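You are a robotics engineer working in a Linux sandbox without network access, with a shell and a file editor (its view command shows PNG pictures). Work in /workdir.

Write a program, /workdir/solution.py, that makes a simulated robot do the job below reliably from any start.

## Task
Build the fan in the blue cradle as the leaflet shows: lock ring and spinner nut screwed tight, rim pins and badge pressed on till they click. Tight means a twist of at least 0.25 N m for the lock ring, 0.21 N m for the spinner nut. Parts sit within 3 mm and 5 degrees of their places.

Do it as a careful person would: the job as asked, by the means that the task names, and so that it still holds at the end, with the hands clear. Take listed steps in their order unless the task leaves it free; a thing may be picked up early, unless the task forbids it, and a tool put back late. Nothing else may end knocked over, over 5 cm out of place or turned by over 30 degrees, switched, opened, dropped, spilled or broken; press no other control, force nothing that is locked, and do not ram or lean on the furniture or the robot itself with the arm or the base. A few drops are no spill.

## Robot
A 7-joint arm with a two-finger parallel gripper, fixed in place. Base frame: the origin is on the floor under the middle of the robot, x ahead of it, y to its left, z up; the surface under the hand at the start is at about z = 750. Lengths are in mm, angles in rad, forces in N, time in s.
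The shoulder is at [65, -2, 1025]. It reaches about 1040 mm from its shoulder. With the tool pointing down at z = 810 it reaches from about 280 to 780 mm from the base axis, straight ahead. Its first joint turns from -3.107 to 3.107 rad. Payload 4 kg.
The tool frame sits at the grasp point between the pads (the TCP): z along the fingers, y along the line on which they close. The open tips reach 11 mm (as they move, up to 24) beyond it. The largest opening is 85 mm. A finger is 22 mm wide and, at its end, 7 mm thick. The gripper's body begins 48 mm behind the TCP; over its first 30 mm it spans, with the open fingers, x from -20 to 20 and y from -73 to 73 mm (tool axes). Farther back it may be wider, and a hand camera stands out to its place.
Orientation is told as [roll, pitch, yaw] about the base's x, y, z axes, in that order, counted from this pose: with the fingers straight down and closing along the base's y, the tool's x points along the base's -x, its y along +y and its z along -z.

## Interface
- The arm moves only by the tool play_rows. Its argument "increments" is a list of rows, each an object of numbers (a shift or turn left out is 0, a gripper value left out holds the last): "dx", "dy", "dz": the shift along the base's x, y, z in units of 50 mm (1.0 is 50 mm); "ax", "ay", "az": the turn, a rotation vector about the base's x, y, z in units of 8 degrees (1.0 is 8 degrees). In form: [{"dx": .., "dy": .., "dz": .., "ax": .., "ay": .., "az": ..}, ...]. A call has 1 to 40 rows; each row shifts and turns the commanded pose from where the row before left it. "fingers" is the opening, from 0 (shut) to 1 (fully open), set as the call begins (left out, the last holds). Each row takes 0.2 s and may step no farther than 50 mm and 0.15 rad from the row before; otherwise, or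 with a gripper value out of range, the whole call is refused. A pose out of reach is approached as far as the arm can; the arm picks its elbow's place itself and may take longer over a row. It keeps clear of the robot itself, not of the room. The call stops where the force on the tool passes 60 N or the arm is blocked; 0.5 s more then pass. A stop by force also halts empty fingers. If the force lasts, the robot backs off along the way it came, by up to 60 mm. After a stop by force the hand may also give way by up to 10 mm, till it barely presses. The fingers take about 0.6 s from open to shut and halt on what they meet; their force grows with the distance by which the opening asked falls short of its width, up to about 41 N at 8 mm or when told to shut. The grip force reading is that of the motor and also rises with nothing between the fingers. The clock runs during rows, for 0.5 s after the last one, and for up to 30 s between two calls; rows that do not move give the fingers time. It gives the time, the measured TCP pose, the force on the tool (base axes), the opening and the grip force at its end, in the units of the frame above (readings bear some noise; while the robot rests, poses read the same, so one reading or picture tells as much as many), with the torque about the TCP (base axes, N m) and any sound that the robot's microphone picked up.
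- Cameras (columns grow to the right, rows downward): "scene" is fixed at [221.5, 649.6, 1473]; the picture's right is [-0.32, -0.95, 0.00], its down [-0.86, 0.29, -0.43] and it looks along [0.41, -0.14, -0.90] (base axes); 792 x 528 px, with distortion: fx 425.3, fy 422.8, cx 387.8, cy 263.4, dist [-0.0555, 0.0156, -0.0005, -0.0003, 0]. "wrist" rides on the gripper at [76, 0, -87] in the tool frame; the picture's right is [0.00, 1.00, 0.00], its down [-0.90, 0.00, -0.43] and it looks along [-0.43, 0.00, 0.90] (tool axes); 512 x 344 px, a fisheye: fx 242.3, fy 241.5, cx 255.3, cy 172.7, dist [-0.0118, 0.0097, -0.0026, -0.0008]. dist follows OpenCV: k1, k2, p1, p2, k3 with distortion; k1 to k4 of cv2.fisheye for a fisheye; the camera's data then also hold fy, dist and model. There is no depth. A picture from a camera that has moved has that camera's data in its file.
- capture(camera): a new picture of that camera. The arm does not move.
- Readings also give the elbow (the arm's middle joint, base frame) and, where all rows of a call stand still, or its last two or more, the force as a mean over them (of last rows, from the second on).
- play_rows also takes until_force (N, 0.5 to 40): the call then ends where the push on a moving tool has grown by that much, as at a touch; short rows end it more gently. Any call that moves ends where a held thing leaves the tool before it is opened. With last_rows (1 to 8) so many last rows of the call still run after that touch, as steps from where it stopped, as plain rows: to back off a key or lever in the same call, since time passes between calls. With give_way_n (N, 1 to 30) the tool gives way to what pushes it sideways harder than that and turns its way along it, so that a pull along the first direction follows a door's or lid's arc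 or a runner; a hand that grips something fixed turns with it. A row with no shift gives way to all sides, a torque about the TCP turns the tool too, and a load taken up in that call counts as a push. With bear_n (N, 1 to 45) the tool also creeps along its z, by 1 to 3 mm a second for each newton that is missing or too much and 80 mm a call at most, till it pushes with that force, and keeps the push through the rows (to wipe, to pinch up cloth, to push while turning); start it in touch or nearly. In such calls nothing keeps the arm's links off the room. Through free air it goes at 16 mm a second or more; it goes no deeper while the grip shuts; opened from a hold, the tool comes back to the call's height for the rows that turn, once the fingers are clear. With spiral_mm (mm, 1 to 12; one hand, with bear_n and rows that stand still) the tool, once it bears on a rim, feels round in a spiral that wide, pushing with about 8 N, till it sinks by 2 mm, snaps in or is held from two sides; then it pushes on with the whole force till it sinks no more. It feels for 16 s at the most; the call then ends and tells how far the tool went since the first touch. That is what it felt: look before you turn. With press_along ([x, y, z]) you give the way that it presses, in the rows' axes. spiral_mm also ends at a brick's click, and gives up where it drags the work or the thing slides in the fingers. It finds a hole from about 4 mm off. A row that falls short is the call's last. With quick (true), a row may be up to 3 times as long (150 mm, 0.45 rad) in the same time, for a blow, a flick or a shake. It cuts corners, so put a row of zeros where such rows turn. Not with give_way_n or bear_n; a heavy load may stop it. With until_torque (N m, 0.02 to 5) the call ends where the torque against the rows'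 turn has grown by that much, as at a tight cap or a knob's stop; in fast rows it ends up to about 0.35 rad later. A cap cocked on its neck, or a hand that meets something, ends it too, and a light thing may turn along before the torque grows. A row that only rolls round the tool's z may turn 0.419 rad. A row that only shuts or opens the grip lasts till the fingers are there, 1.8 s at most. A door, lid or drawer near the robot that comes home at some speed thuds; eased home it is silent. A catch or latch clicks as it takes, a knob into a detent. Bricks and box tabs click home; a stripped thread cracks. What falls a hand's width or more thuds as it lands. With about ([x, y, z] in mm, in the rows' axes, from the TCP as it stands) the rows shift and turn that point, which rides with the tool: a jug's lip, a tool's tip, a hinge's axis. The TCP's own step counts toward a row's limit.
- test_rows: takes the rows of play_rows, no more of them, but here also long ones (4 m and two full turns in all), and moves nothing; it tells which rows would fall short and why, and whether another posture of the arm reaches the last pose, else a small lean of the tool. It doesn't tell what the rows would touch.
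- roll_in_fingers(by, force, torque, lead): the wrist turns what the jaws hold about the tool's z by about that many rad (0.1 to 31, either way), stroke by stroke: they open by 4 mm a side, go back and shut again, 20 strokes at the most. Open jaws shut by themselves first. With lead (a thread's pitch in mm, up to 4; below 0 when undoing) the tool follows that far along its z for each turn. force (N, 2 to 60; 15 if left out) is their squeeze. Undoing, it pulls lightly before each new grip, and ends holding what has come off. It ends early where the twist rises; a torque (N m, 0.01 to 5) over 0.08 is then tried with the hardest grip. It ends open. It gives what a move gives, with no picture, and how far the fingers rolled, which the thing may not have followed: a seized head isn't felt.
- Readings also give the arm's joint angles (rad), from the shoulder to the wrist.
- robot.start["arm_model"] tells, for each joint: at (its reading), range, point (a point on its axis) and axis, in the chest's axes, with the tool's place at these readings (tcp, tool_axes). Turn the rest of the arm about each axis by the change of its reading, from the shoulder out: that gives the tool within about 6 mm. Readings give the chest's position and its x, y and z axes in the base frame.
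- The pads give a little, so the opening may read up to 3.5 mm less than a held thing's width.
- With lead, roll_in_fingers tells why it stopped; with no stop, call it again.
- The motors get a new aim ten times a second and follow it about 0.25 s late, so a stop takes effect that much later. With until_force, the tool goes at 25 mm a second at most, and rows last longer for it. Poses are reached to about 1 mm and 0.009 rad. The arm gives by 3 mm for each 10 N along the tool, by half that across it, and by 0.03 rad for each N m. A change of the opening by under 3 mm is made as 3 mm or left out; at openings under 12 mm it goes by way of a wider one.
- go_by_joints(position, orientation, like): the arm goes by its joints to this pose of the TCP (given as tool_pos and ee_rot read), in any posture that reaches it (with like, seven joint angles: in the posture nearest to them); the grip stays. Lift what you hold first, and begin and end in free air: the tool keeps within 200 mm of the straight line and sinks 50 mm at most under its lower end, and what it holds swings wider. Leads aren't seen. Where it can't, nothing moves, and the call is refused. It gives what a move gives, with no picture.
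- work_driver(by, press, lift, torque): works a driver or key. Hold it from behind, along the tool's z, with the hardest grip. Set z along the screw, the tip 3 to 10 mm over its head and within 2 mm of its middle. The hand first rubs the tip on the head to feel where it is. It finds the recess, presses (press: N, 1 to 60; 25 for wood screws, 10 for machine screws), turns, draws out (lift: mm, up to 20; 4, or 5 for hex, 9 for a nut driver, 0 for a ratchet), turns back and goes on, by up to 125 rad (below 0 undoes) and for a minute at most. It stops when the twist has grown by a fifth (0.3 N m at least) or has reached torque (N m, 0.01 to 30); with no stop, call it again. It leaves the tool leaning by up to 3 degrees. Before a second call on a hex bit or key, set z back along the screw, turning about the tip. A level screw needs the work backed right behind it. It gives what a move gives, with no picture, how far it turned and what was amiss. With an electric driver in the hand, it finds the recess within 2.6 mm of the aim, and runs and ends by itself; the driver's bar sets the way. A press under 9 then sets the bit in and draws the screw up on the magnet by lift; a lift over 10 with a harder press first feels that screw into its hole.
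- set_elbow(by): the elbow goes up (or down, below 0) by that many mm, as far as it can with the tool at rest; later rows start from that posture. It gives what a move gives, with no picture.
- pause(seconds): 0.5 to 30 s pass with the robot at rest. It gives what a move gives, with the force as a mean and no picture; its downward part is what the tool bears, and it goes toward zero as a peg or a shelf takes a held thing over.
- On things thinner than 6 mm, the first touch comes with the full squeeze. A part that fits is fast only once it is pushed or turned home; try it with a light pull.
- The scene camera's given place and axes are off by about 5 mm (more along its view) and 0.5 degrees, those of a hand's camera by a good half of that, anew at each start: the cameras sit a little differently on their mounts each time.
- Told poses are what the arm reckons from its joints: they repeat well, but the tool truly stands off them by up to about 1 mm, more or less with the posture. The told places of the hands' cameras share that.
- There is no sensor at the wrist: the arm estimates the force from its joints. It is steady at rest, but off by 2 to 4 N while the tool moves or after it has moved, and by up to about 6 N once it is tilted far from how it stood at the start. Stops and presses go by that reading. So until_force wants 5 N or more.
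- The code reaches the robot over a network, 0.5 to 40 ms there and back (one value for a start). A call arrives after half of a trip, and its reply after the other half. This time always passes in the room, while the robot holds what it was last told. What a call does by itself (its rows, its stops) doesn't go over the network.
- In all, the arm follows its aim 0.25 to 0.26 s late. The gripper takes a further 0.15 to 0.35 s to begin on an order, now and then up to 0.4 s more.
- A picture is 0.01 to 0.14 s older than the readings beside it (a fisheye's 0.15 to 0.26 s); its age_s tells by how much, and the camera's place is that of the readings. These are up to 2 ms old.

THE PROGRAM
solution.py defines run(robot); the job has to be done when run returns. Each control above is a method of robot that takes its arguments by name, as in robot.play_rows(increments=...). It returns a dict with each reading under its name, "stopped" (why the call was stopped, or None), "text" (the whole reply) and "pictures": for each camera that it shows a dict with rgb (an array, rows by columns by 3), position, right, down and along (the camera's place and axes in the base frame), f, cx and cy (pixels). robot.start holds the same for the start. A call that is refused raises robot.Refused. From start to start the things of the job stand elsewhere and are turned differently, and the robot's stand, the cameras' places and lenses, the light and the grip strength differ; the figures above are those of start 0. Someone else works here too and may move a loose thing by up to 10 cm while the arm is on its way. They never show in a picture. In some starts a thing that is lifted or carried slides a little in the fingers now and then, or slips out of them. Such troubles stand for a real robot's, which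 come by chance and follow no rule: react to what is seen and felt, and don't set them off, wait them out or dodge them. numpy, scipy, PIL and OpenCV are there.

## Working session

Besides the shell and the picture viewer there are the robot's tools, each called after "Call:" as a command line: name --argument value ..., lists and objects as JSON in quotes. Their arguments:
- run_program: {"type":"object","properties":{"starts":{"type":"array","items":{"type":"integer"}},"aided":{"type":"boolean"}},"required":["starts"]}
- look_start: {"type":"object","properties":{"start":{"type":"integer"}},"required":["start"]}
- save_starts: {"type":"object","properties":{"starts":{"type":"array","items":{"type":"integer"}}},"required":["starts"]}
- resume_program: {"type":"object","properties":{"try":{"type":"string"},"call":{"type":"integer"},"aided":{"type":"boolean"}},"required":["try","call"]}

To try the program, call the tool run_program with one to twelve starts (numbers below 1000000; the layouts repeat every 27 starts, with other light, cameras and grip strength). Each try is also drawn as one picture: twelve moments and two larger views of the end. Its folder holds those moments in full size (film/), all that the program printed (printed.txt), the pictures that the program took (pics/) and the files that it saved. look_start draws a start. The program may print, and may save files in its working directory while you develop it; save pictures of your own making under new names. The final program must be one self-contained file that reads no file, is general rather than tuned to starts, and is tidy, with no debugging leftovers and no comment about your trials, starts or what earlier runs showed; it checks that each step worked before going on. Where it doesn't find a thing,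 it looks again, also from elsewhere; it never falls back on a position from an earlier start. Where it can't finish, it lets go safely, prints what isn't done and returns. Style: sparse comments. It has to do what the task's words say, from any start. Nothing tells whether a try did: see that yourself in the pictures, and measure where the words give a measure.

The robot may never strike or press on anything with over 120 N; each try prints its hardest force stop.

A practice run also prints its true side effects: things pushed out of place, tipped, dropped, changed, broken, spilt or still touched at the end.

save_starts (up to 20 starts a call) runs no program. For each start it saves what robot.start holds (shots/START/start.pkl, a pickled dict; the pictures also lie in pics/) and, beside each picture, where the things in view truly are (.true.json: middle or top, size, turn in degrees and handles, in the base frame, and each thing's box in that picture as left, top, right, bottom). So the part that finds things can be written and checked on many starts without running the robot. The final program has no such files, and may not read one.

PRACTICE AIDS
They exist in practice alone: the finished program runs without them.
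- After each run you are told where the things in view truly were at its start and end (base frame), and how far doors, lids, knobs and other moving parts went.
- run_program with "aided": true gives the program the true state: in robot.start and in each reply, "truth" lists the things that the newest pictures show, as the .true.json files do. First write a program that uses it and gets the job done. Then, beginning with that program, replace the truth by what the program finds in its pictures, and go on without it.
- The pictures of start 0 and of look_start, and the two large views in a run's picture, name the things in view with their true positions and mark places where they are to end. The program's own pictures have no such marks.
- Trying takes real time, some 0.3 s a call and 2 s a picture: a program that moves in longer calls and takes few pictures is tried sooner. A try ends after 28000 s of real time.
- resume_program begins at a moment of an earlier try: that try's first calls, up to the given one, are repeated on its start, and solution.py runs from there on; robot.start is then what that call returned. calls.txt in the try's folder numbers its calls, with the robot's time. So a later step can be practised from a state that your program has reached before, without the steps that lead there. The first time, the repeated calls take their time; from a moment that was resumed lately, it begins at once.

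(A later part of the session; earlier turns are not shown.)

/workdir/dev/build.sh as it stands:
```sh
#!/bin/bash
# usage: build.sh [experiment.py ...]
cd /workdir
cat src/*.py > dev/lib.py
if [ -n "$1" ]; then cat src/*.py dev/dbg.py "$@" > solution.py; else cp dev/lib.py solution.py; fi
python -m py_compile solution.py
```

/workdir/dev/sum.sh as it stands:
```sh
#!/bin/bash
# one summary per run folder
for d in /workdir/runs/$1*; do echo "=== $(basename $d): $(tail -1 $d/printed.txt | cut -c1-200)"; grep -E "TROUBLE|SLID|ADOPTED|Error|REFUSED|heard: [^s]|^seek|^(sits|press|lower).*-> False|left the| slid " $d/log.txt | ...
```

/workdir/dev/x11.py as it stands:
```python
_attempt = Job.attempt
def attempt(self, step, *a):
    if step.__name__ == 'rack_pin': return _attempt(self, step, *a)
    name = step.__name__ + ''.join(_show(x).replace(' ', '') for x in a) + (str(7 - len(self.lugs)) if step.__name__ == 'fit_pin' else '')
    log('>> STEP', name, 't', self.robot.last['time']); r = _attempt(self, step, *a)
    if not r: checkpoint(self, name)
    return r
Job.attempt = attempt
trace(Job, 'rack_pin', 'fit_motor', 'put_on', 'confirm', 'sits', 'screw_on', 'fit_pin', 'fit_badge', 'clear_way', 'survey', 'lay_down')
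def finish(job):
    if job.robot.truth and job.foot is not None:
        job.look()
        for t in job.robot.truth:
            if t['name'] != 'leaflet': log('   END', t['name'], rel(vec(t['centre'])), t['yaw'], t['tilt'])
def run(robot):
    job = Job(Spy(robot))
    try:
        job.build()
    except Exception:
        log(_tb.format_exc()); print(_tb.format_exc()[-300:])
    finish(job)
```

```bash
cd /workdir && cat src/e_cell.py
```

```text
# ---------------------------------------------------------------- getting about and finding things

HOVER, MARGIN = 40.0, 16.0


def tool_for(hold, p, R):
    """The tool's pose that brings a thing held like `hold` to p, R."""
    tool = R @ hold[1].T
    return p - tool @ hold[0], tool


def any_between(things, a, b):
    return any(thing.distance(np.linspace(a, b, int(norm(b - a)) // 4)).min() < 0 for thing in things)


class Cell:
    """The arm among the things on the bench."""

    def __init__(self, robot):
        self.robot, self.arm = robot, Arm(robot)
        self.mount = np.zeros(6)
        self.things, self.spots = [], []
        self.cradle = self.rack = self.held = self.grasp = self.hold = None

    def all(self, kind):
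        return [thing for thing in self.things if thing.kind is kind]

    def fixed(self):
        return [thing for thing in self.things if not thing.loose]

    def held_pose(self):
        return self.arm.p + self.arm.R @ self.hold[0], self.arm.R @ self.hold[1]

    def room(self, points, ignore=(), enough=30.0, extra=()):
        """The gap between the points and the things, if it is less than enough."""
        gap = enough
        for thing in (*self.things, *extra):
            if thing is not self.held and thing not in ignore:
                near = norm(points - thing.p) < np.hypot(thing.kind.radius, thing.kind.height) + max(gap, 0)
                if near.any():
                    gap = min(gap, thing.distance(points[near]).min())
        return gap

    def clearance(self, p, R, enough=30.0):
        """The gap that the hand, with what it holds, leaves to the things and the bench."""
        skin = hand_skin(self.grasp.width if self.held else self.arm.opening)
        if self.held:
            skin = np.vstack([skin, self.held.kind.skin @ self.hold[1].T + self.hold[0]])
        points = skin @ R.T + p
        return min(self.room(points, enough=enough), points[:, 2].min() - BENCH)

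    def way_out(self, p, R):
        """Poses from p to where the hand can rise, which is a little aside if the fan overhangs it."""
        away = heading(bearing(p - self.cradle.p if self.cradle else p) + vec(0, 45, -45, 90, -90) * DEG)
        need = min(MARGIN, self.clearance(p, R) - 3)
        for way in (*away, *unit(away + 0.6 * UP), -R[:, 2]):
            for out in range(0, 120, 15):
                gaps = [self.clearance(p + out * way + h * UP, R, MARGIN + 3) for h in range(0, 140, 15)]
                if gaps[0] < need or self.arm.span(p + out * way, R) > self.arm.longest:
                    break
                if min(gaps) >= gaps[0] - 3:
                    return [(p + step * way, R) for step in range(0, out + 1, 15)]
        return [(p, R)]

    def route(self, p, R):
        """The lowest clear way to a pose: up, round the base and down."""
        arm, room = self.arm, functools.partial(self.clearance, enough=MARGIN + 3)
        first, last = self.way_out(arm.aim_p, arm.aim_R), self.way_out(p, R)
        a, b = arm.polar(*first[-1], arm.reply["joint angles"][6]), arm.polar(*last[-1])
        leaving, arriving = (min(MARGIN, room(*poses[-1]) - 3) for poses in (first, last))
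        across = min(MARGIN, max(leaving, arriving) + 6) if norm(p - arm.aim_p) < 60 else MARGIN
        for cost in range(16):
            for pull in range(min(cost, 4) + 1):
                over = [c.copy() for c in (a, b)]
                for c in over:
                    c[1], c[2] = min(c[1], max(c[1] - 25 * pull ** 1.7, 380)), max(a[2], b[2]) + 22 * (cost - pull)
                legs = [arm.arc(c, d) for c, d in zip([a, *over], [*over, b])]
                if all(arm.span(*pose) < arm.longest and room(*pose) >= need
                       for i, need in ((1, across), (0, leaving), (2, arriving)) for pose in legs[i]):
                    return sum(legs, first[1:]) + last[-2::-1] or [(p, R)]
        arm.missed.append((p, R))
        raise Trouble("no clear way")

    def unwind(self):
        """Turns the upper arm back, which can wind up when the elbow passes over the shoulder."""
        arm = self.arm
        side = bearing(arm.p - arm.shoulder)
        near, far = (arm.shoulder + 55 * UP + reach * heading(side) for reach in (315, 400))
        if not arm.play(self.route(near, attitude(side))):
            arm.shift(max(near[2] - arm.p[2], 0) * UP)
        # With the upper arm upright it can spin without swinging the hand.
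        arm.note(self.robot.set_elbow(by=200))
        with contextlib.suppress(self.robot.Refused):
            arm.note(self.robot.go_by_joints(position=far.tolist(), orientation=[0, 0, float(wrap(side + np.pi))],
                                             like=arm.posture(far, attitude(side))[0].tolist()))
        arm.resync()

    def travel(self, p, R):
        arm = self.arm
        for tries in range(4):
            if tries == 2 or abs(arm.reply["joint angles"][2]) > 1.4:
                self.unwind()
            arm.play(self.route(p, R))
            if arm.reply["stopped"]:
                raise Trouble(f"stopped on the way ({arm.reply['stopped']})")
            arm.raise_elbow()
            if norm(arm.p - p) < 4 and norm(rotvec(arm.R @ R.T)) < 0.04:
                return
        arm.missed.append((p, R))
        raise Trouble("a pose was not reached")

    def look(self):
        arm = self.arm
        arm.rest()
        return View(self.robot.capture(camera="wrist")["pictures"]["wrist"], self.mount, arm.p, arm.R, arm.width)

    def look_down(self, target, height, side):
        """A picture from over a place, or from as near to that as the arm gets with ease."""
        inward = unit(vec((self.arm.shoulder - target)[:2], 0))
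        for back in range(0, 500, 25):
            for lean in (25 * DEG, 12 * DEG, 40 * DEG):
                R = attitude(side, lean)
                p = target + back * inward + height * UP - R @ LENS
                if self.arm.ease(p, R) > 0.3 and self.room(hand_skin(85) @ R.T + p) > 25:
                    self.travel(p, R)
                    return self.look()
        raise Trouble("no place to look from")

    def overviews(self, shift=0.0):
        cradle = self.cradle
        self.arm.grip(85)
        return [self.look_down(cradle.p + cradle.R @ vec(shift, v + shift, 0), 400, cradle.yaw) for v in (350, 0, -350)]

    def close_ups(self, place, height=310):
        """Two pictures of a place, far enough apart to show depth."""
        outward = bearing(place - self.arm.shoulder)
        self.arm.grip(85)
        return [self.look_down(place + 50 * heading(outward - s * np.pi / 2), height, outward + 0.6 * s)
                for s in (-1, 1)]

    def chart(self, views, pitch=2.5):
        return Chart(views, self.cradle.p + 60 * self.cradle.R[:, 0], self.cradle.yaw, (340, 620), pitch)

    def find_cradle(self):
        arm, views = self.arm, []
        start = bearing(arm.p - arm.shoulder)
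        for step in (-15, -45, -75, 15, -105, 45, -135):
            self.travel(*arm.from_polar(vec(start + step * DEG, 330, 1080, 0, -0.44, 0)))
            views.append(self.look())
            found = Chart(views, arm.shoulder, 0, (750, 750), 5).peaks(CRADLE.marks, CRADLE.turns, 60, 1)
            if found and found[0][0] > (0.45 if len(views) < 3 else 0.2):
                return Thing(CRADLE, found[0][1], spin(found[0][2]))
        raise Trouble("the cradle was not found")

    def find_leaflet(self, views):
        chart = self.chart(views, 5)
        found = chart.peaks(LEAFLET.marks, self.cradle.yaw + np.arange(-42, 43, 3) * DEG, 100, 1)
        if found and found[0][0] > 0.4:
            _, edge, yaw = found[0]
            R = spin(yaw) @ turn([0, 26 * DEG, 0])
            self.things = [thing for thing in self.things if thing.kind is not LEAFLET]
            self.things.append(Thing(LEAFLET, edge + 96 * R[:, 0], R))

    def calibrate(self, overview):
        """Measures the cradle and the camera's mounting from pictures all round."""
        seed, views = self.cradle, [overview]
        middle = seed.p + seed.R @ vec(-72, 0, 165)
        outward = bearing(middle - self.arm.shoulder)
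        stands = [(middle, outward + a * DEG, 0) for a in (-140, -47, 47, 140)]
        stands += [(middle + s * 90 * seed.R[:, 1], seed.yaw + s * 70 * DEG, 20 * DEG) for s in (1, -1)]
        for p, side, lean in stands:
            if self.arm.ease(p, attitude(side, lean)) > 0:
                self.travel(p, attitude(side, lean))
                views.append(self.look())

        def scene(x):
            p, R = seed.p + x[6:9], spin(seed.yaw + x[9])
            for view in views:
                view.remount(x[:6])
            return [(view, kind.pieces, q, R) for view in views for kind, q in ((CRADLE, p), (RACK, p + R @ RACK_AT))]

        x, quality = solve(scene, [4, 4, 5, 0.01, 0.01, 0.01, 10, 10, 0, 0.1], (12, 10, 8, 6, 4, 3, 2, 2))
        if quality < 0.65:
            raise Trouble("the cradle could not be measured")
        self.mount = x[:6]
        self.cradle, self.rack = (Thing(kind, *item[2:]) for kind, item in zip((CRADLE, RACK), scene(x)))
        self.things = self.all(LEAFLET) + [self.cradle, self.rack]
        return views[1:]

    def search(self, chart, kind, count, but=None):
        """The likeliest things of a kind on a chart, leaving out what is known already, except `but`."""
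        found = []
        for score, spot, yaw in chart.peaks(kind.marks, kind.turns, max(11, kind.radius), 2 * count + 10):
            middle = (spot + UP * max(kind.middle, 6))[None]
            others = [thing for thing in self.things if thing is not but and thing.kind not in (CRADLE, RACK)]
            if score < 0.3 or any(thing.distance(middle)[0] < 0 for thing in others):
                continue
            screens = [thing for thing in others if thing.kind is PIN or not thing.loose and thing.kind.radius < 100]
            views = [view for view in chart.views
                     if view.sees(middle) and not any_between(screens, middle[0], view.eye)]
            if len(views) > (kind is NUT):
                views.sort(key=lambda view: norm(view.eye - spot))
                quality, thing = recognise(views[:4], kind, spot, yaw, self.room(middle, [but]) < 17, but is not None)
                found.append((score * quality, thing))
        kept = []
        for worth, thing in sorted(found, key=lambda item: -item[0]):
            buried = any(base.distance(thing.middle[None])[0] < 3 for base in (self.rack, self.cradle))
            if worth > 0.33 and not buried and all(norm(thing.middle - other.middle) > 9 for other in kept):
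                kept.append(thing)
        return kept[:count]

    def missing(self):
        return {kind: count - len(self.all(kind)) for kind, count in PARTS.items() if len(self.all(kind)) < count}

    def add_found(self, chart):
        for kind, count in self.missing().items():
            self.things += self.search(chart, kind, count)

    def find_missing(self):
        for shift in (-70, 70, 0):
            if self.missing():
                self.add_found(self.chart(self.overviews(shift)))

    def survey(self):
        """Finds the cradle, the leaflet, all parts and the places where parts may be put down."""
        self.things = []
        self.cradle = self.find_cradle()
        views = self.overviews()
        self.find_leaflet(views)
        for _, spot, yaw in self.chart(views).peaks(CRADLE.marks, self.cradle.yaw + np.arange(-6, 7) * DEG, 60, 1):
            self.cradle = Thing(CRADLE, spot, spin(yaw))
        views += self.calibrate(views[1])
        for view in views:
            view.remount(self.mount)
        self.find_leaflet(views[:3])
        chart = self.chart(views)
        self.add_found(chart)
        self.find_missing()
        bare = chart.match([("bench", disc(0, 30, 0), True)], 0)[::10, ::10].ravel() > 0.75
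        spots = chart.grid[::10, ::10].reshape(-1, 3)
        for thing in self.things:
            bare |= thing.loose & (norm(spots - thing.p) < thing.kind.radius + 15)
        local = (spots - self.cradle.p) @ self.cradle.R
        self.spots = spots[bare & (local[:, 0] > RACK_AT[0] - 15) & (np.abs(local[:, 1]) < 470)]

    def locate(self, thing):
        """Measures a thing from where the hand stands; tells whether it was still there."""
        if not thing.loose or thing.tumbled and (thing.kind not in FALLEN or thing.lift > 4):
            pieces = PIN.pieces[:1] if thing.kind is PIN else thing.pieces
            p, _, quality = fit([self.look()], pieces, thing.p, thing.R, (0.7, 0.7, 0.3, 0, 0, 0), (3, 2, 2))
            thing.p, thing.loose = (p, thing.loose) if quality > 0.2 else (thing.p, True)
            return quality > 0.2
        propped = self.room(thing.middle[None], [thing]) < 17
        quality, seen = recognise([self.look()], thing.kind, thing.middle, thing.yaw, propped, True)
        others = [other for other in self.all(thing.kind) if other is not thing]
        if quality < 0.5 or any(norm(other.middle - seen.middle) < 9 for other in others):
            return False
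        thing.p, thing.R = seen.p, seen.R
        return True

    def tumbles(self, views, thing):
        """The likeliest pose, if there is one, of a lost thing that has toppled or lies on others."""
        def allowed(places):
            free, borne = (np.min([places[:, 2] - BENCH - 4] + [other.distance(places) for other in things], 0)
                           for things in (decoys + self.all(LEAFLET), others))
            return (free > 0) & (borne < thing.kind.radius + 8)

        others = [other for other in self.things if other is not thing and other.kind is not LEAFLET]
        decoys = [other for other in others if (other.loose or other.kind is PIN)
                  and (other.kind not in HOLLOW or thing.kind in (*HOLLOW, NUT))]
        worth, seen = max(hunt(views, thing.kind, thing.p, allowed), key=lambda found: found[0])
        if seen.tilt < 5 * DEG and abs(seen.lift) < 2.5 and thing.kind in FALLEN:
            seen.p, seen.R = resting(thing.kind, seen.middle, seen.yaw)
        return [seen] if worth > 0.12 else []

    def perches(self, views, pin):
        """Places on top of other things where the pictures show what may be a lost pin."""
        known = [thing for thing in self.things if thing is not pin and thing.kind in (PIN, COLLAR, BADGE, LEAFLET)]
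        sights = [[(view.eye, ray, size) for ray, size in view.specks("yellow")
                   if size > 2e-4 and not any_between(known, view.eye, view.eye + 800 * ray)] for view in views]
        for ones, others in itertools.combinations(sights, 2):
            for (a, u, s), (b, v, t) in itertools.product(ones, others):
                d, e = np.linalg.lstsq(np.stack([u, -v], 1), b - a, rcond=None)[0]
                place, areas = (a + d * u + b + e * v) / 2, vec(s * d * d, t * e * e)
                if (norm(a + d * u - place) < 2.5 and place[2] > BENCH + 9 and 60 < areas.min() <= areas.max() < 300
                        and 0 < self.room(place[None], [pin]) < 26):
                    yield place
```

```bash
cd /workdir && sed -i 's/    if not r: checkpoint(self, name)/    if r: checkpoint(self, name)/' dev/x11.py && dev/build.sh dev/spy2.py dev/x11.py; df -h /workdir | tail -1
```

```text
/dev/vda        252G  6.5G   75G   8% /
```

Call:
run_program --starts '[112,116,136,137,138,139,140,141,142,143,144,145]' --aided true

```text
start 112: the program ran to its end; ended at 1513 s after 829 calls; force stops 0; side effects: none; picture: runs/073_start112/film.png
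truly, at the start (base frame, mm): fan motor middle [531.0, 333.0, 813.0], turned 136.0 degrees; dished rear guard middle [116.0, 547.0, 772.0], turned -46.0 degrees; shaft collar middle [873.0, 188.0, 755.0], turned -180.0 degrees; small impeller middle [380.0, 688.0, 761.0], turned -28.0 degrees; small front guard middle [644.0, 147.0, 782.0], turned 42.0 degrees; lock ring middle [462.0, 529.0, 757.0], turned -120.0 degrees; spinner nut middle [769.0, 19.0, 761.0], turned -70.0 degrees; centre badge middle [223.0, 860.0, 755.0], turned 122.0 degrees; rim pin middle [308.0, 338.0, 756.0], turned 113.0 degrees; rim pin middle [327.0, 292.0, 756.0], turned 19.0 degrees; rim pin middle [451.0, 266.0, 756.0], turned -5.0 degrees; rim pin middle [553.0, 480.0, 756.0], turned -101.0 degrees; rim pin middle [388.0, 236.0, 756.0], turned 166.0 degrees; rim pin middle [303.0, 451.0, 756.0], turned 176.0 degrees
truly, at the end (base frame, mm): dished rear guard middle [410.0, 397.0, 842.0], turned -47.0 degrees; small impeller middle [405.0, 390.0, 861.0], turned -90.0 degrees; small front guard middle [410.0, 397.0, 892.0], turned 73.0 degrees; lock ring middle [410.0, 397.0, 831.0], turned 141.0 degrees; centre badge middle [410.0, 397.0, 924.0], turned 98.0 degrees; rim pin middle [443.0, 506.0, 864.0], turned 91.0 degrees; rim pin middle [299.0, 371.0, 864.0], turned 26.0 degrees; rim pin middle [332.0, 480.0, 864.0], turned 16.0 degrees; rim pin middle [376.0, 288.0, 864.0], turned -110.0 degrees; rim pin middle [521.0, 422.0, 864.0], turned 159.0 degrees; rim pin middle [487.0, 313.0, 864.0], turned -122.0 degrees; leaflet middle [719.0, 530.0, 883.0], turned -44.0 degrees
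Setback: stopped on the way (stopped in row 7: the held thing left the tool; the commanded pose is now the measured one).
Setback: the spinner nut did not go on.
The fan is built.

start 116: the program ran to its end; ended at 1475 s after 821 calls; force stops 0; side effects: none; picture: runs/073_start116/film.png
truly, at the start (base frame, mm): fan motor middle [919.0, 120.0, 813.0], turned 160.0 degrees; dished rear guard middle [204.0, 446.0, 772.0], turned -142.0 degrees; shaft collar middle [858.0, 13.0, 755.0], turned -96.0 degrees; small impeller middle [464.0, 576.0, 761.0], turned 30.0 degrees; small front guard middle [661.0, -2.0, 782.0], turned -47.0 degrees; lock ring middle [499.0, 116.0, 757.0], turned 0.0 degrees; spinner nut middle [613.0, 300.0, 761.0], turned -124.0 degrees; centre badge middle [339.0, 727.0, 755.0], turned 106.0 degrees; rim pin middle [500.0, -55.0, 756.0], turned 15.0 degrees; rim pin middle [622.0, 188.0, 756.0], turned -148.0 degrees; rim pin middle [655.0, 252.0, 756.0], turned 56.0 degrees; rim pin middle [391.0, 305.0, 756.0], turned 78.0 degrees; rim pin middle [379.0, 349.0, 756.0], turned 80.0 degrees; rim pin middle [590.0, 222.0, 756.0], turned 15.0 degrees; leaflet middle [756.0, 395.0, 883.0], turned -46.0 degrees
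truly, at the end (base frame, mm): fan motor middle [480.0, 254.0, 823.0], turned 135.0 degrees; dished rear guard middle [481.0, 254.0, 842.0], turned 133.0 degrees; small impeller middle [485.0, 261.0, 861.0], turned 91.0 degrees; small front guard middle [480.0, 254.0, 892.0], turned 13.0 degrees; lock ring middle [480.0, 254.0, 831.0], turned -46.0 degrees; spinner nut middle [480.0, 254.0, 883.0], turned -78.0 degrees; centre badge middle [480.0, 254.0, 924.0], turned 106.0 degrees; rim pin middle [447.0, 145.0, 864.0], turned 121.0 degrees; rim pin middle [403.0, 338.0, 864.0], turned -14.0 degrees; rim pin middle [514.0, 363.0, 864.0], turned 140.0 degrees; rim pin middle [592.0, 280.0, 864.0], turned 86.0 degrees; rim pin middle [369.0, 229.0, 864.0], turned 61.0 degrees; rim pin middle [558.0, 171.0, 864.0], turned 148.0 degrees; leaflet middle [756.0, 395.0, 883.0], turned -46.0 degrees
Setback: stopped on the way (stopped in row 24: the held thing left the tool; the commanded pose is now the measured one).
Setback: the rear guard was not gripped.
The fan is built.

start 136: the program ran to its end; ended at 1385 s after 759 calls; force stops 0; side effects: none; picture: runs/073_start136/film.png
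truly, at the start (base frame, mm): fan motor middle [479.0, 226.0, 813.0], turned -83.0 degrees; dished rear guard middle [184.0, 509.0, 772.0], turned -45.0 degrees; shaft collar middle [598.0, 376.0, 755.0], turned 100.0 degrees; small impeller middle [419.0, 646.0, 761.0], turned -26.0 degrees; small front guard middle [639.0, 22.0, 782.0], turned 125.0 degrees; lock ring middle [608.0, 286.0, 757.0], turned -70.0 degrees; spinner nut middle [735.0, 277.0, 761.0], turned -102.0 degrees; centre badge middle [265.0, 769.0, 755.0], turned 121.0 degrees; rim pin middle [386.0, 461.0, 756.0], turned -16.0 degrees; rim pin middle [532.0, 470.0, 756.0], turned 42.0 degrees; rim pin middle [476.0, 133.0, 756.0], turned -151.0 degrees; rim pin middle [208.0, 290.0, 756.0], turned -30.0 degrees; rim pin middle [346.0, 337.0, 756.0], turned -140.0 degrees; rim pin middle [564.0, 416.0, 756.0], turned 68.0 degrees
truly, at the end (base frame, mm): fan motor middle [445.0, 361.0, 823.0], turned -45.0 degrees; dished rear guard middle [445.0, 361.0, 842.0], turned -106.0 degrees; small impeller middle [440.0, 355.0, 861.0], turned -90.0 degrees; small front guard middle [445.0, 361.0, 892.0], turned -166.0 degrees; lock ring middle [445.0, 361.0, 831.0], turned -112.0 degrees; spinner nut middle [445.0, 361.0, 883.0], turned -91.0 degrees; centre badge middle [445.0, 361.0, 924.0], turned 91.0 degrees; rim pin middle [477.0, 470.0, 864.0], turned 31.0 degrees; rim pin middle [366.0, 443.0, 864.0], turned 120.0 degrees; rim pin middle [556.0, 388.0, 864.0], turned 90.0 degrees; rim pin middle [334.0, 334.0, 864.0], turned 0.0 degrees; rim pin middle [524.0, 279.0, 864.0], turned 150.0 degrees; leaflet middle [750.0, 494.0, 883.0], turned -42.0 degrees
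The fan is built.

start 137: the program ran to its end; ended at 1375 s after 724 calls; force stops 0; side effects: none; picture: runs/073_start137/film.png
truly, at the start (base frame, mm): fan motor middle [419.0, 474.0, 813.0], turned -123.0 degrees; dished rear guard middle [94.0, 535.0, 772.0], turned -40.0 degrees; shaft collar middle [452.0, 326.0, 755.0], turned -129.0 degrees; small impeller middle [337.0, 745.0, 761.0], turned -77.0 degrees; small front guard middle [511.0, 105.0, 782.0], turned 5.0 degrees; lock ring middle [597.0, 379.0, 757.0], turned -45.0 degrees; spinner nut middle [713.0, 224.0, 761.0], turned 94.0 degrees; centre badge middle [112.0, 763.0, 755.0], turned 113.0 degrees; rim pin middle [479.0, 378.0, 756.0], turned 27.0 degrees; rim pin middle [229.0, 409.0, 756.0], turned 145.0 degrees; rim pin middle [326.0, 272.0, 756.0], turned 59.0 degrees; rim pin middle [277.0, 174.0, 756.0], turned 18.0 degrees; rim pin middle [493.0, 459.0, 756.0], turned -100.0 degrees; rim pin middle [265.0, 301.0, 756.0], turned -94.0 degrees
truly, at the end (base frame, mm): fan motor middle [339.0, 396.0, 823.0], turned 136.0 degrees; dished rear guard middle [339.0, 396.0, 842.0], turned -107.0 degrees; small impeller middle [335.0, 390.0, 861.0], turned -89.0 degrees; small front guard middle [339.0, 396.0, 892.0], turned 73.0 degrees; lock ring middle [339.0, 396.0, 831.0], turned 122.0 degrees; spinner nut middle [339.0, 396.0, 883.0], turned 48.0 degrees; centre badge middle [339.0, 396.0, 924.0], turned 83.0 degrees; rim pin middle [450.0, 422.0, 864.0], turned -123.0 degrees; rim pin middle [417.0, 313.0, 864.0], turned -60.0 degrees; rim pin middle [373.0, 505.0, 864.0], turned 73.0 degrees; rim pin middle [306.0, 287.0, 865.0], turned 27.0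 degrees; rim pin middle [262.0, 480.0, 864.0], turned -36.0 degrees; rim pin middle [228.0, 371.0, 864.0], turned 46.0 degrees; leaflet middle [638.0, 536.0, 883.0], turned -45.0 degrees
The fan is built.

start 138: the program ran to its end; ended at 1465 s after 797 calls; force stops 0; side effects: none; picture: runs/073_start138/film.png
truly, at the start (base frame, mm): fan motor middle [608.0, 35.0, 813.0], turned 24.0 degrees; dished rear guard middle [384.0, 496.0, 772.0], turned -86.0 degrees; shaft collar middle [534.0, -56.0, 755.0], turned 74.0 degrees; small impeller middle [663.0, 418.0, 761.0], turned -165.0 degrees; small front guard middle [380.0, -103.0, 782.0], turned -95.0 degrees; lock ring middle [457.0, -338.0, 757.0], turned -27.0 degrees; spinner nut middle [656.0, -237.0, 761.0], turned -29.0 degrees; centre badge middle [569.0, 598.0, 755.0], turned -90.0 degrees; rim pin middle [346.0, 169.0, 756.0], turned 23.0 degrees; rim pin middle [488.0, 81.0, 756.0], turned 102.0 degrees; rim pin middle [379.0, 306.0, 756.0], turned -139.0 degrees; rim pin middle [439.0, 339.0, 756.0], turned 156.0 degrees; rim pin middle [625.0, 132.0, 756.0], turned -105.0 degrees; rim pin middle [536.0, 49.0, 756.0], turned 109.0 degrees; leaflet middle [789.0, 76.0, 883.0], turned -85.0 degrees
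truly, at the end (base frame, mm): fan motor middle [470.0, 190.0, 823.0], turned -91.0 degrees; dished rear guard middle [470.0, 190.0, 842.0], turned -153.0 degrees; small impeller middle [464.0, 195.0, 861.0], turned 179.0 degrees; small front guard middle [470.0, 190.0, 892.0], turned -33.0 degrees; lock ring middle [470.0, 190.0, 831.0], turned 27.0 degrees; spinner nut middle [470.0, 190.0, 883.0], turned -75.0 degrees; centre badge middle [470.0, 190.0, 924.0], turned -120.0 degrees; rim pin middle [374.0, 252.0, 864.0], turned 43.0 degrees; rim pin middle [565.0, 127.0, 864.0], turned 177.0 degrees; rim pin middle [572.0, 241.0, 864.0], turned -31.0 degrees; rim pin middle [464.0, 76.0, 864.0], turned -123.0 degrees; rim pin middle [476.0, 304.0, 864.0], turned 42.0 degrees; rim pin middle [368.0, 138.0, 864.0], turned 13.0 degrees; leaflet middle [789.0, 76.0, 883.0], turned -85.0 degrees
Setback: stopped on the way (stopped in row 4: the held thing left the tool; the commanded pose is now the measured one).
Setback: the shaft collar was not gripped.
Setback: the impeller was not gripped.
The fan is built.

start 139: the program ran to its end; ended at 1397 s after 739 calls; force stops 0; side effects: none; picture: runs/073_start139/film.png
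truly, at the start (base frame, mm): fan motor middle [531.0, 333.0, 813.0], turned 136.0 degrees; dished rear guard middle [116.0, 547.0, 772.0], turned -46.0 degrees; shaft collar middle [873.0, 188.0, 755.0], turned -180.0 degrees; small impeller middle [380.0, 688.0, 761.0], turned -28.0 degrees; small front guard middle [644.0, 147.0, 782.0], turned 42.0 degrees; lock ring middle [462.0, 529.0, 757.0], turned -120.0 degrees; spinner nut middle [769.0, 19.0, 761.0], turned -70.0 degrees; centre badge middle [223.0, 860.0, 755.0], turned 122.0 degrees; rim pin middle [308.0, 338.0, 756.0], turned 113.0 degrees; rim pin middle [327.0, 292.0, 756.0], turned 19.0 degrees; rim pin middle [451.0, 266.0, 756.0], turned -5.0 degrees; rim pin middle [553.0, 480.0, 756.0], turned -101.0 degrees; rim pin middle [388.0, 236.0, 756.0], turned 166.0 degrees; rim pin middle [303.0, 451.0, 756.0], turned 176.0 degrees
truly, at the end (base frame, mm): fan motor middle [410.0, 396.0, 823.0], turned 135.0 degrees; dished rear guard middle [410.0, 396.0, 842.0], turned -107.0 degrees; small impeller middle [405.0, 390.0, 861.0], turned -91.0 degrees; small front guard middle [410.0, 396.0, 892.0], turned 73.0 degrees; lock ring middle [410.0, 396.0, 831.0], turned 143.0 degrees; centre badge middle [410.0, 396.0, 924.0], turned 92.0 degrees; rim pin middle [443.0, 505.0, 864.0], turned 94.0 degrees; rim pin middle [299.0, 371.0, 864.0], turned 29.0 degrees; rim pin middle [487.0, 313.0, 864.0], turned -135.0 degrees; rim pin middle [332.0, 480.0, 864.0], turned -150.0 degrees; rim pin middle [376.0, 287.0, 864.0], turned 32.0 degrees; rim pin middle [521.0, 422.0, 864.0], turned 154.0 degrees; leaflet middle [719.0, 530.0, 883.0], turned -44.0 degrees
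The fan is built.

start 140: the program ran to its end; ended at 1367 s after 721 calls; force stops 0; side effects: none; picture: runs/073_start140/film.png
truly, at the start (base frame, mm): fan motor middle [706.0, 152.0, 813.0], turned 150.0 degrees; dished rear guard middle [97.0, 571.0, 772.0], turned -49.0 degrees; shaft collar middle [644.0, 238.0, 755.0], turned -97.0 degrees; small impeller middle [308.0, 694.0, 761.0], turned -47.0 degrees; small front guard middle [542.0, 59.0, 782.0], turned -141.0 degrees; lock ring middle [510.0, 433.0, 757.0], turned -53.0 degrees; spinner nut middle [513.0, 295.0, 761.0], turned -132.0 degrees; centre badge middle [178.0, 768.0, 755.0], turned 12.0 degrees; rim pin middle [226.0, 448.0, 756.0], turned -36.0 degrees; rim pin middle [286.0, 473.0, 756.0], turned 98.0 degrees; rim pin middle [288.0, 287.0, 756.0], turned -116.0 degrees; rim pin middle [208.0, 386.0, 756.0], turned -80.0 degrees; rim pin middle [449.0, 506.0, 756.0], turned 150.0 degrees; rim pin middle [559.0, 345.0, 756.0], turned -156.0 degrees
truly, at the end (base frame, mm): fan motor middle [374.0, 361.0, 823.0], turned 135.0 degrees; dished rear guard middle [374.0, 361.0, 842.0], turned -109.0 degrees; small impeller middle [370.0, 355.0, 861.0], turned -88.0 degrees; small front guard middle [375.0, 361.0, 892.0], turned -109.0 degrees; lock ring middle [374.0, 361.0, 831.0], turned -103.0 degrees; spinner nut middle [374.0, 361.0, 883.0], turned -176.0 degrees; centre badge middle [375.0, 361.0, 924.0], turned 12.0 degrees; rim pin middle [338.0, 253.0, 864.0], turned -163.0 degrees; rim pin middle [411.0, 469.0, 864.0], turned 73.0 degrees; rim pin middle [299.0, 446.0, 864.0], turned -13.0 degrees; rim pin middle [263.0, 338.0, 864.0],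 turned 120.0 degrees; rim pin middle [450.0, 275.0, 864.0], turned -92.0 degrees; rim pin middle [486.0, 383.0, 864.0], turned 149.0 degrees; leaflet middle [678.0, 530.0, 883.0], turned -45.0 degrees
The fan is built.

start 141: the program ran to its end; ended at 1364 s after 734 calls; force stops 0; side effects: none; picture: runs/073_start141/film.png
truly, at the start (base frame, mm): fan motor middle [466.0, 510.0, 813.0], turned 70.0 degrees; dished rear guard middle [133.0, 540.0, 772.0], turned -46.0 degrees; shaft collar middle [649.0, 392.0, 755.0], turned 141.0 degrees; small impeller middle [397.0, 780.0, 761.0], turned -66.0 degrees; small front guard middle [556.0, 89.0, 782.0], turned 71.0 degrees; lock ring middle [661.0, 301.0, 757.0], turned 68.0 degrees; spinner nut middle [758.0, 160.0, 761.0], turned 65.0 degrees; centre badge middle [169.0, 787.0, 755.0], turned 56.0 degrees; rim pin middle [390.0, 564.0, 756.0], turned 18.0 degrees; rim pin middle [594.0, 446.0, 756.0], turned 39.0 degrees; rim pin middle [525.0, 342.0, 756.0], turned 135.0 degrees; rim pin middle [276.0, 371.0, 756.0], turned -157.0 degrees; rim pin middle [332.0, 418.0, 760.0], turned 138.0 degrees; rim pin middle [512.0, 449.0, 756.0], turned -161.0 degrees
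truly, at the end (base frame, mm): fan motor middle [410.0, 397.0, 823.0], turned -45.0 degrees; dished rear guard middle [410.0, 396.0, 842.0], turned -107.0 degrees; small impeller middle [405.0, 390.0, 861.0], turned -91.0 degrees; small front guard middle [410.0, 397.0, 892.0], turned 133.0 degrees; lock ring middle [410.0, 397.0, 831.0], turned 23.0 degrees; spinner nut middle [410.0, 397.0, 883.0], turned 18.0 degrees; centre badge middle [410.0, 397.0, 924.0], turned 58.0 degrees; rim pin middle [521.0, 422.0, 864.0], turned -62.0 degrees; rim pin middle [332.0, 480.0, 864.0], turned 148.0 degrees; rim pin middle [487.0, 313.0, 864.0], turned -151.0 degrees; rim pin middle [444.0, 505.0, 864.0], turned 102.0 degrees; rim pin middle [376.0, 288.0, 864.0], turned -46.0 degrees; rim pin middle [299.0, 371.0, 864.0], turned 60.0 degrees; leaflet middle [702.0, 581.0, 883.0], turned -44.0 degrees
The fan is built.

start 142: the program ran to its end; ended at 1542 s after 811 calls; force stops 0; side effects: none; picture: runs/073_start142/film.png
truly, at the start (base frame, mm): fan motor middle [575.0, 427.0, 813.0], turned -125.0 degrees; dished rear guard middle [222.0, 464.0, 772.0], turned -53.0 degrees; shaft collar middle [799.0, 234.0, 755.0], turned 27.0 degrees; small impeller middle [421.0, 613.0, 761.0], turned -136.0 degrees; small front guard middle [784.0, 21.0, 782.0], turned 138.0 degrees; lock ring middle [537.0, 175.0, 757.0], turned -44.0 degrees; spinner nut middle [680.0, 170.0, 761.0], turned -50.0 degrees; centre badge middle [215.0, 715.0, 755.0], turned -43.0 degrees; rim pin middle [437.0, 210.0, 756.0], turned 40.0 degrees; rim pin middle [436.0, 436.0, 756.0], turned 59.0 degrees; rim pin middle [357.0, 361.0, 756.0], turned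 -36.0 degrees; rim pin middle [578.0, 275.0, 756.0], turned -70.0 degrees; rim pin middle [384.0, 392.0, 756.0], turned -78.0 degrees
truly, at the end (base frame, mm): fan motor middle [480.0, 326.0, 823.0], turned -44.0 degrees; dished rear guard middle [481.0, 325.0, 842.0], turned -45.0 degrees; small impeller middle [473.0, 327.0, 861.0], turned -149.0 degrees; small front guard middle [480.0, 325.0, 892.0], turned -165.0 degrees; lock ring middle [480.0, 326.0, 831.0], turned 6.0 degrees; spinner nut middle [480.0, 326.0, 883.0], turned -33.0 degrees; centre badge middle [480.0, 325.0, 924.0], turned -42.0 degrees; rim pin middle [451.0, 215.0, 864.0], turned -1.0 degrees; rim pin middle [370.0, 296.0, 864.0], turned 61.0 degrees; rim pin middle [591.0, 354.0, 864.0], turned 90.0 degrees; rim pin middle [511.0, 435.0, 864.0], turned 90.0 degrees; rim pin middle [561.0, 244.0, 864.0], turned -150.0 degrees; rim pin middle [400.0, 406.0, 864.0], turned -151.0 degrees; leaflet middle [781.0, 466.0, 883.0], turned -42.0 degrees
Setback: stopped on the way (stopped in row 13: the held thing left the tool; the commanded pose is now the measured one).
The fan is built.

start 143: the program ran to its end; ended at 1503 s after 809 calls; force stops 0; side effects: none; picture: runs/073_start143/film.png
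truly, at the start (base frame, mm): fan motor middle [919.0, 119.0, 813.0], turned 160.0 degrees; dished rear guard middle [204.0, 446.0, 772.0], turned -143.0 degrees; shaft collar middle [858.0, 13.0, 755.0], turned -96.0 degrees; small impeller middle [464.0, 576.0, 761.0], turned 30.0 degrees; small front guard middle [661.0, -3.0, 782.0], turned -47.0 degrees; lock ring middle [499.0, 116.0, 757.0], turned 0.0 degrees; spinner nut middle [613.0, 299.0, 761.0], turned -124.0 degrees; centre badge middle [339.0, 726.0, 755.0], turned 106.0 degrees; rim pin middle [500.0, -55.0, 756.0], turned 15.0 degrees; rim pin middle [622.0, 188.0, 756.0], turned -148.0 degrees; rim pin middle [656.0, 252.0, 756.0], turned 56.0 degrees; rim pin middle [391.0, 305.0, 756.0], turned 78.0 degrees; rim pin middle [380.0, 348.0, 756.0], turned 80.0 degrees; rim pin middle [590.0, 222.0, 756.0], turned 15.0 degrees
truly, at the end (base frame, mm): fan motor middle [481.0, 255.0, 823.0], turned 136.0 degrees; dished rear guard middle [481.0, 255.0, 842.0], turned 134.0 degrees; small impeller middle [478.0, 262.0, 861.0], turned 149.0 degrees; small front guard middle [481.0, 255.0, 892.0], turned -46.0 degrees; lock ring middle [481.0, 255.0, 831.0], turned -45.0 degrees; spinner nut middle [481.0, 255.0, 883.0], turned -78.0 degrees; centre badge middle [481.0, 255.0, 924.0], turned 106.0 degrees; rim pin middle [592.0, 282.0, 864.0], turned 29.0 degrees; rim pin middle [513.0, 364.0, 864.0], turned -140.0 degrees; rim pin middle [560.0, 172.0, 864.0], turned 45.0 degrees; rim pin middle [402.0, 337.0, 864.0], turned 132.0 degrees; rim pin middle [370.0, 228.0, 864.0], turned 90.0 degrees; rim pin middle [449.0, 145.0, 864.0], turned -30.0 degrees; leaflet middle [756.0, 394.0, 883.0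], turned -46.0 degrees
Setback: the rear guard did not go on.
The fan is built.

start 144: the program ran to its end; ended at 1468 s after 791 calls; force stops 0; side effects: none; picture: runs/073_start144/film.png
truly, at the start (base frame, mm): fan motor middle [559.0, 202.0, 813.0], turned -59.0 degrees; dished rear guard middle [214.0, 513.0, 772.0], turned -34.0 degrees; shaft collar middle [877.0, 245.0, 755.0], turned -56.0 degrees; small impeller middle [444.0, 663.0, 761.0], turned -45.0 degrees; small front guard middle [754.0, 36.0, 782.0], turned 89.0 degrees; lock ring middle [654.0, 305.0, 757.0], turned -46.0 degrees; spinner nut middle [486.0, 129.0, 761.0], turned -143.0 degrees; centre badge middle [303.0, 707.0, 755.0], turned 148.0 degrees; rim pin middle [344.0, 330.0, 756.0], turned -124.0 degrees; rim pin middle [369.0, 282.0, 756.0], turned 81.0 degrees; rim pin middle [611.0, 410.0, 756.0], turned -107.0 degrees; rim pin middle [250.0, 300.0, 756.0], turned -96.0 degrees; rim pin middle [453.0, 492.0, 756.0], turned -136.0 degrees; rim pin middle [453.0, 184.0, 756.0], turned 4.0 degrees
truly, at the end (base frame, mm): fan motor middle [480.0, 326.0, 823.0], turned -45.0 degrees; dished rear guard middle [480.0, 325.0, 842.0], turned -45.0 degrees; small impeller middle [475.0, 319.0, 861.0], turned -91.0 degrees; small front guard middle [480.0, 325.0, 892.0], turned 135.0 degrees; lock ring middle [480.0, 326.0, 831.0], turned -30.0 degrees; spinner nut middle [480.0, 326.0, 883.0], turned -72.0 degrees; centre badge middle [480.0, 325.0, 924.0], turned 108.0 degrees; rim pin middle [510.0, 435.0, 864.0], turned 30.0 degrees; rim pin middle [560.0, 244.0, 864.0], turned -121.0 degrees; rim pin middle [370.0, 296.0, 864.0], turned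 15.0 degrees; rim pin middle [591.0, 354.0, 864.0], turned 126.0 degrees; rim pin middle [400.0, 406.0, 864.0], turned 176.0 degrees; rim pin middle [450.0, 215.0, 864.0], turned -1.0 degrees; leaflet middle [762.0, 519.0, 883.0], turned -41.0 degrees
Setback: stopped on the way (stopped in row 5: the held thing left the tool; the commanded pose is now the measured one).
Setback: stopped on the way (stopped in row 4: the held thing left the tool; the commanded pose is now the measured one).
The fan is built.

start 145: the program ran to its end; ended at 1515 s after 795 calls; force stops 0; side effects: none; picture: runs/073_start145/film.png
truly, at the start (base frame, mm): fan motor middle [671.0, 314.0, 813.0], turned 134.0 degrees; dished rear guard middle [219.0, 474.0, 772.0], turned -45.0 degrees; shaft collar middle [482.0, 142.0, 755.0], turned -50.0 degrees; small impeller middle [431.0, 570.0, 761.0], turned -25.0 degrees; small front guard middle [625.0, 62.0, 782.0], turned -48.0 degrees; lock ring middle [848.0, -32.0, 757.0], turned 167.0 degrees; spinner nut middle [775.0, 181.0, 761.0], turned -118.0 degrees; centre badge middle [503.0, 742.0, 755.0], turned 141.0 degrees; rim pin middle [249.0, 266.0, 756.0], turned -37.0 degrees; rim pin middle [546.0, 411.0, 756.0], turned 109.0 degrees; rim pin middle [519.0, 395.0, 761.0], turned 58.0 degrees; rim pin middle [390.0, 255.0, 756.0], turned -72.0 degrees; rim pin middle [338.0, 371.0, 756.0], turned -172.0 degrees; rim pin middle [396.0, 402.0, 756.0], turned -105.0 degrees
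truly, at the end (base frame, mm): dished rear guard middle [480.0, 325.0, 842.0], turned -47.0 degrees; small impeller middle [487.0, 324.0, 861.0], turned 28.0 degrees; small front guard middle [481.0, 325.0, 892.0], turned 13.0 degrees; lock ring middle [480.0, 326.0, 831.0], turned -166.0 degrees; spinner nut middle [480.0, 326.0, 883.0], turned -106.0 degrees; centre badge middle [481.0, 325.0, 924.0], turned 113.0 degrees; rim pin middle [369.0, 300.0, 864.0], turned 58.0 degrees; rim pin middle [403.0, 409.0, 864.0], turned -154.0 degrees; rim pin middle [447.0, 216.0, 865.0], turned -1.0 degrees; rim pin middle [591.0, 351.0, 864.0], turned -93.0 degrees; rim pin middle [514.0, 434.0, 864.0], turned 87.0 degrees; rim pin middle [558.0, 242.0, 864.0], turned 176.0 degrees; leaflet middle [797.0, 428.0, 883.0], turned -45.0 degrees
Setback: stopped on the way (stopped in row 17: the held thing left the tool; the commanded pose is now the measured one).
Setback: stopped on the way (stopped in row 4: the held thing left the tool; the commanded pose is now the measured one).
The fan is built.
```

```bash
cd /workdir; dev/sum.sh 073 170 10 | head -90; grep END runs/073_start136/log.txt | head -14
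```

```text
=== 073_start112: The fan is built.
 #407 play18 t808.9 p[692.4, 129.9, 930.7] f[-0.2, -0.6, 0.3] q[0.2, 0.9, -0.1] w0.0 g34.9 heard: thud | stopped in row 7: the held thing left the tool; the commanded pos
put_on(spinner nut [0 0.52 1.05 1.57 2.09 2.62 3.14 3.67 4.19 4.71 5.24 5.76] 7.00) TROUBLE stopped on the way (stopped in row 7: the held thing left the tool; the comman
screw_on(spinner nut) TROUBLE stopped on the way (stopped in row 7: the held thing left the tool; the commanded pose is now the measured one)
seek(spinner nut@[11.3 -388 152.3]y-6t0) -> None [0.5s]
lower([0.5 0 129] 7.00) -> False [0.1s]
put_on(spinner nut [0 0.52 1.05 1.57 2.09 2.62 3.14 3.67 4.19 4.71 5.24 5.76] 7.00) TROUBLE the spinner nut did not go on
screw_on(spinner nut) TROUBLE the spinner nut did not go on
seek(spinner nut@[-181.4 -470.3 0]y66t0) -> None [0.6s]
=== 073_start116: The fan is built.
 #138 play34 t227.5 p[468.5, 164.2, 840.3] f[-0.1, -0.7, -2.2] q[0.5, 0.9, 0.5] w0.0 g39.2 stopped in row 24: the held thing left the tool; the commanded pose is now the 
rack_pin(rim pin@[-28.1 99.6 6.5]y78t90) TROUBLE stopped on the way (stopped in row 24: the held thing left the tool; the commanded pose is now the measured one)
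seek(rim pin@[-78.6 -41.1 65.1]y40t32) -> None [0.5s]
 #369 play3 t571.9 p[102.9, 430.8, 845.0] f[-1.7, -0.3, -0.4] q[1.3, 0.6, -0.2] w0.0 g41.5 stopped in row 3: the held thing left the tool; the commanded pose is now the m
put_on(rear guard [-3.94 -2.89 -1.84 -0.8 0.25 1.3] 0.00) TROUBLE the rear guard was not gripped
seek(rear guard@[-60.6 330.8 39.7]y38t1) -> None [0.3s]
=== 073_start136: The fan is built.
=== 073_start137: The fan is built.
 check_hold lock ring -> True changed 2.6 ADOPTED
=== 073_start138: The fan is built.
 HOLD rim pin  [0.7 -1.9 1.8] tilt 90 vs 90 SLID
 #286 play12 t466.3 p[298.8, 475.5, 958.3] f[-0.5, 0.5, -1.5] q[1.0, 0.6, -0.2] w0.0 g33.9 stopped in row 4: the held thing left the tool; the commanded pose is now the m
put_on(rear guard [-1.57 -0.52 0.52 1.57 2.62 3.67] 0.00) TROUBLE stopped on the way (stopped in row 4: the held thing left the tool; the commanded pose is now the measur
seek(rear guard@[-71.3 283.9 153.7]y29t0) -> None [0.3s]
put_on(shaft collar [0 0.52 1.05 1.57 2.09 2.62 3.14 3.67 4.19 4.71 5.24 5.76] 0.00) TROUBLE the shaft collar was not gripped
seek(shaft collar@[63.5 -247.4 0]y0t0) -> None [0.2s]
 #414 play3 t818.5 p[668.9, 415.5, 825.8] f[-0.5, 1.5, 0.0] q[0.9, 1.1, 0.3] w30.4 g0.1 stopped in row 3: the held thing left the tool; the commanded pose is now the meas
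put_on(impeller [0 0.52 1.05 1.57 2.09 2.62 3.14 3.67 4.19 4.71 5.24 5.76] 0.00) TROUBLE the impeller was not gripped
seek(impeller@[198.1 225.3 36]y75t0) -> None [0.4s]
=== 073_start139: The fan is built.
seek(rim pin@[160.9 -42.1 6.5]y-103t90) -> None [0.3s]
 check_hold motor -> True changed 2.0 ADOPTED
=== 073_start140: The fan is built.
 check_hold motor -> True changed 2.1 ADOPTED
seek(spinner nut@[51.2 -144.6 0]y0t0) -> None [0.2s]
=== 073_start141: The fan is built.
seek(rim pin@[-39.9 70.8 11.6]y-45t125) -> None [0.4s]
=== 073_start142: The fan is built.
 #163 play19 t280.8 p[387.9, 294.0, 840.4] f[-0.1, 0.4, -1.3] q[0.8, 0.7, 0.3] w0.0 g34.7 stopped in row 13: the held thing left the tool; the commanded pose is now the m
rack_pin(rim pin@[-22 115.6 6.5]y-78t90) TROUBLE stopped on the way (stopped in row 13: the held thing left the tool; the commanded pose is now the measured one)
seek(rim pin@[-93.5 45.5 61.4]y-266t29) -> None [0.3s]
seek(rim pin@[-72.5 29.3 11]y-40t180) -> None [0.2s]
seek(rim pin@[-153.7 -164.3 6.5]y-237t90) -> None [0.3s]
 check_hold lock ring -> True changed 5.9 ADOPTED
=== 073_start143: The fan is built.
lower([0.5 -0.6 70] 19.00) -> False [0.1s]
put_on(rear guard [-3.94 -2.89 -1.84 -0.79 0.25 1.3] 0.00) TROUBLE the rear guard did not go on
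seek(rear guard@[-61.2 330.2 0]y37t0) -> None [0.3s]
seek(front guard@[-54.6 -308.9 0]y13t0) -> None [0.4s]
=== 073_start144: The fan is built.
 #288 play11 t472.8 p[150.4, 508.9, 956.5] f[1.0, -1.5, -0.3] q[1.3, 0.6, -0.2] w0.0 g35.7 stopped in row 5: the held thing left the tool; the commanded pose is now the m
put_on(rear guard [-3.93 -2.88 -1.83 -0.78 0.26 1.31] 0.00) TROUBLE stopped on the way (stopped in row 5: the held thing left the tool; the commanded pose is now the meas
seek(rear guard@[-39.1 283.7 152.1]y25t0) -> None [0.3s]
 #487 play14 t1095.7 p[713.5, 63.3, 980.2] f[0.8, -0.7, 0.2] q[0.1, 1.0, 0.1] w0.0 g35.1 stopped in row 4: the held thing left the tool; the commanded pose is now the mea
put_on(front guard [0.28 1.33 2.37 3.42 4.47 5.52] 0.00) TROUBLE stopped on the way (stopped in row 4: the held thing left the tool; the commanded pose is now the measure
seek(front guard@[-20.6 -349.9 161.6]y32t0) -> None [0.3s]
=== 073_start145: The fan is built.
 #67 play22 t125.1 p[379.0, 308.4, 840.7] f[-1.7, 2.8, -0.9] q[0.6, 0.8, -0.5] w0.0 g36.8 stopped in row 17: the held thing left the tool; the commanded pose is now the m
rack_pin(rim pin@[-114.2 14.3 6.5]y-72t90) TROUBLE stopped on the way (stopped in row 17: the held thing left the tool; the commanded pose is now the measured one)
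seek(rim pin@[-91.8 53.9 62.8]y29t23) -> None [0.4s]
 #141 play24 t253.6 p[556.7, 380.9, 840.3] f[-1.3, 2.0, -0.3] q[1.1, 1.2, 0.2] w0.0 g36.3 stopped in row 4: the held thing left the tool; the commanded pose is now the me
rack_pin(rim pin@[107.4 14.8 6.5]y-250t90) TROUBLE stopped on the way (stopped in row 4: the held thing left the tool; the commanded pose is now the measured one)
seek(rim pin@[92.9 -37.9 72.4]y-36t83) -> None [0.4s]
   END fan motor [ 0.2  1.2 73. ] -45.0 0
   END dished rear guard [ 0.2  1.2 92. ] -106.0 0
   END shaft collar [ 0.2  1.2 95. ] 38.0 0
   END small impeller [ -7.6   0.5 111. ] -90.0 0
   END small front guard [  0.2   1.2 142. ] -166.0 0
   END lock ring [ 0.2  1.2 81. ] -112.0 0
   END spinner nut [  0.2   1.2 133. ] -91.0 0
   END centre badge [  0.2   1.2 174. ] 91.0 0
   END rim pin [ 99.9  55.6 114. ] 31.0 0
   END rim pin [  2.4 115.1 114. ] 120.0 0
   END rim pin [-99.5 -53.2 114. ] 137.0 0
   END rim pin [ 97.8 -58.2 114. ] 90.0 1
   END rim pin [-97.3  60.7 114. ] 0.0 0
   END rim pin [  -2.  -112.6  114. ] 150.0 0
```

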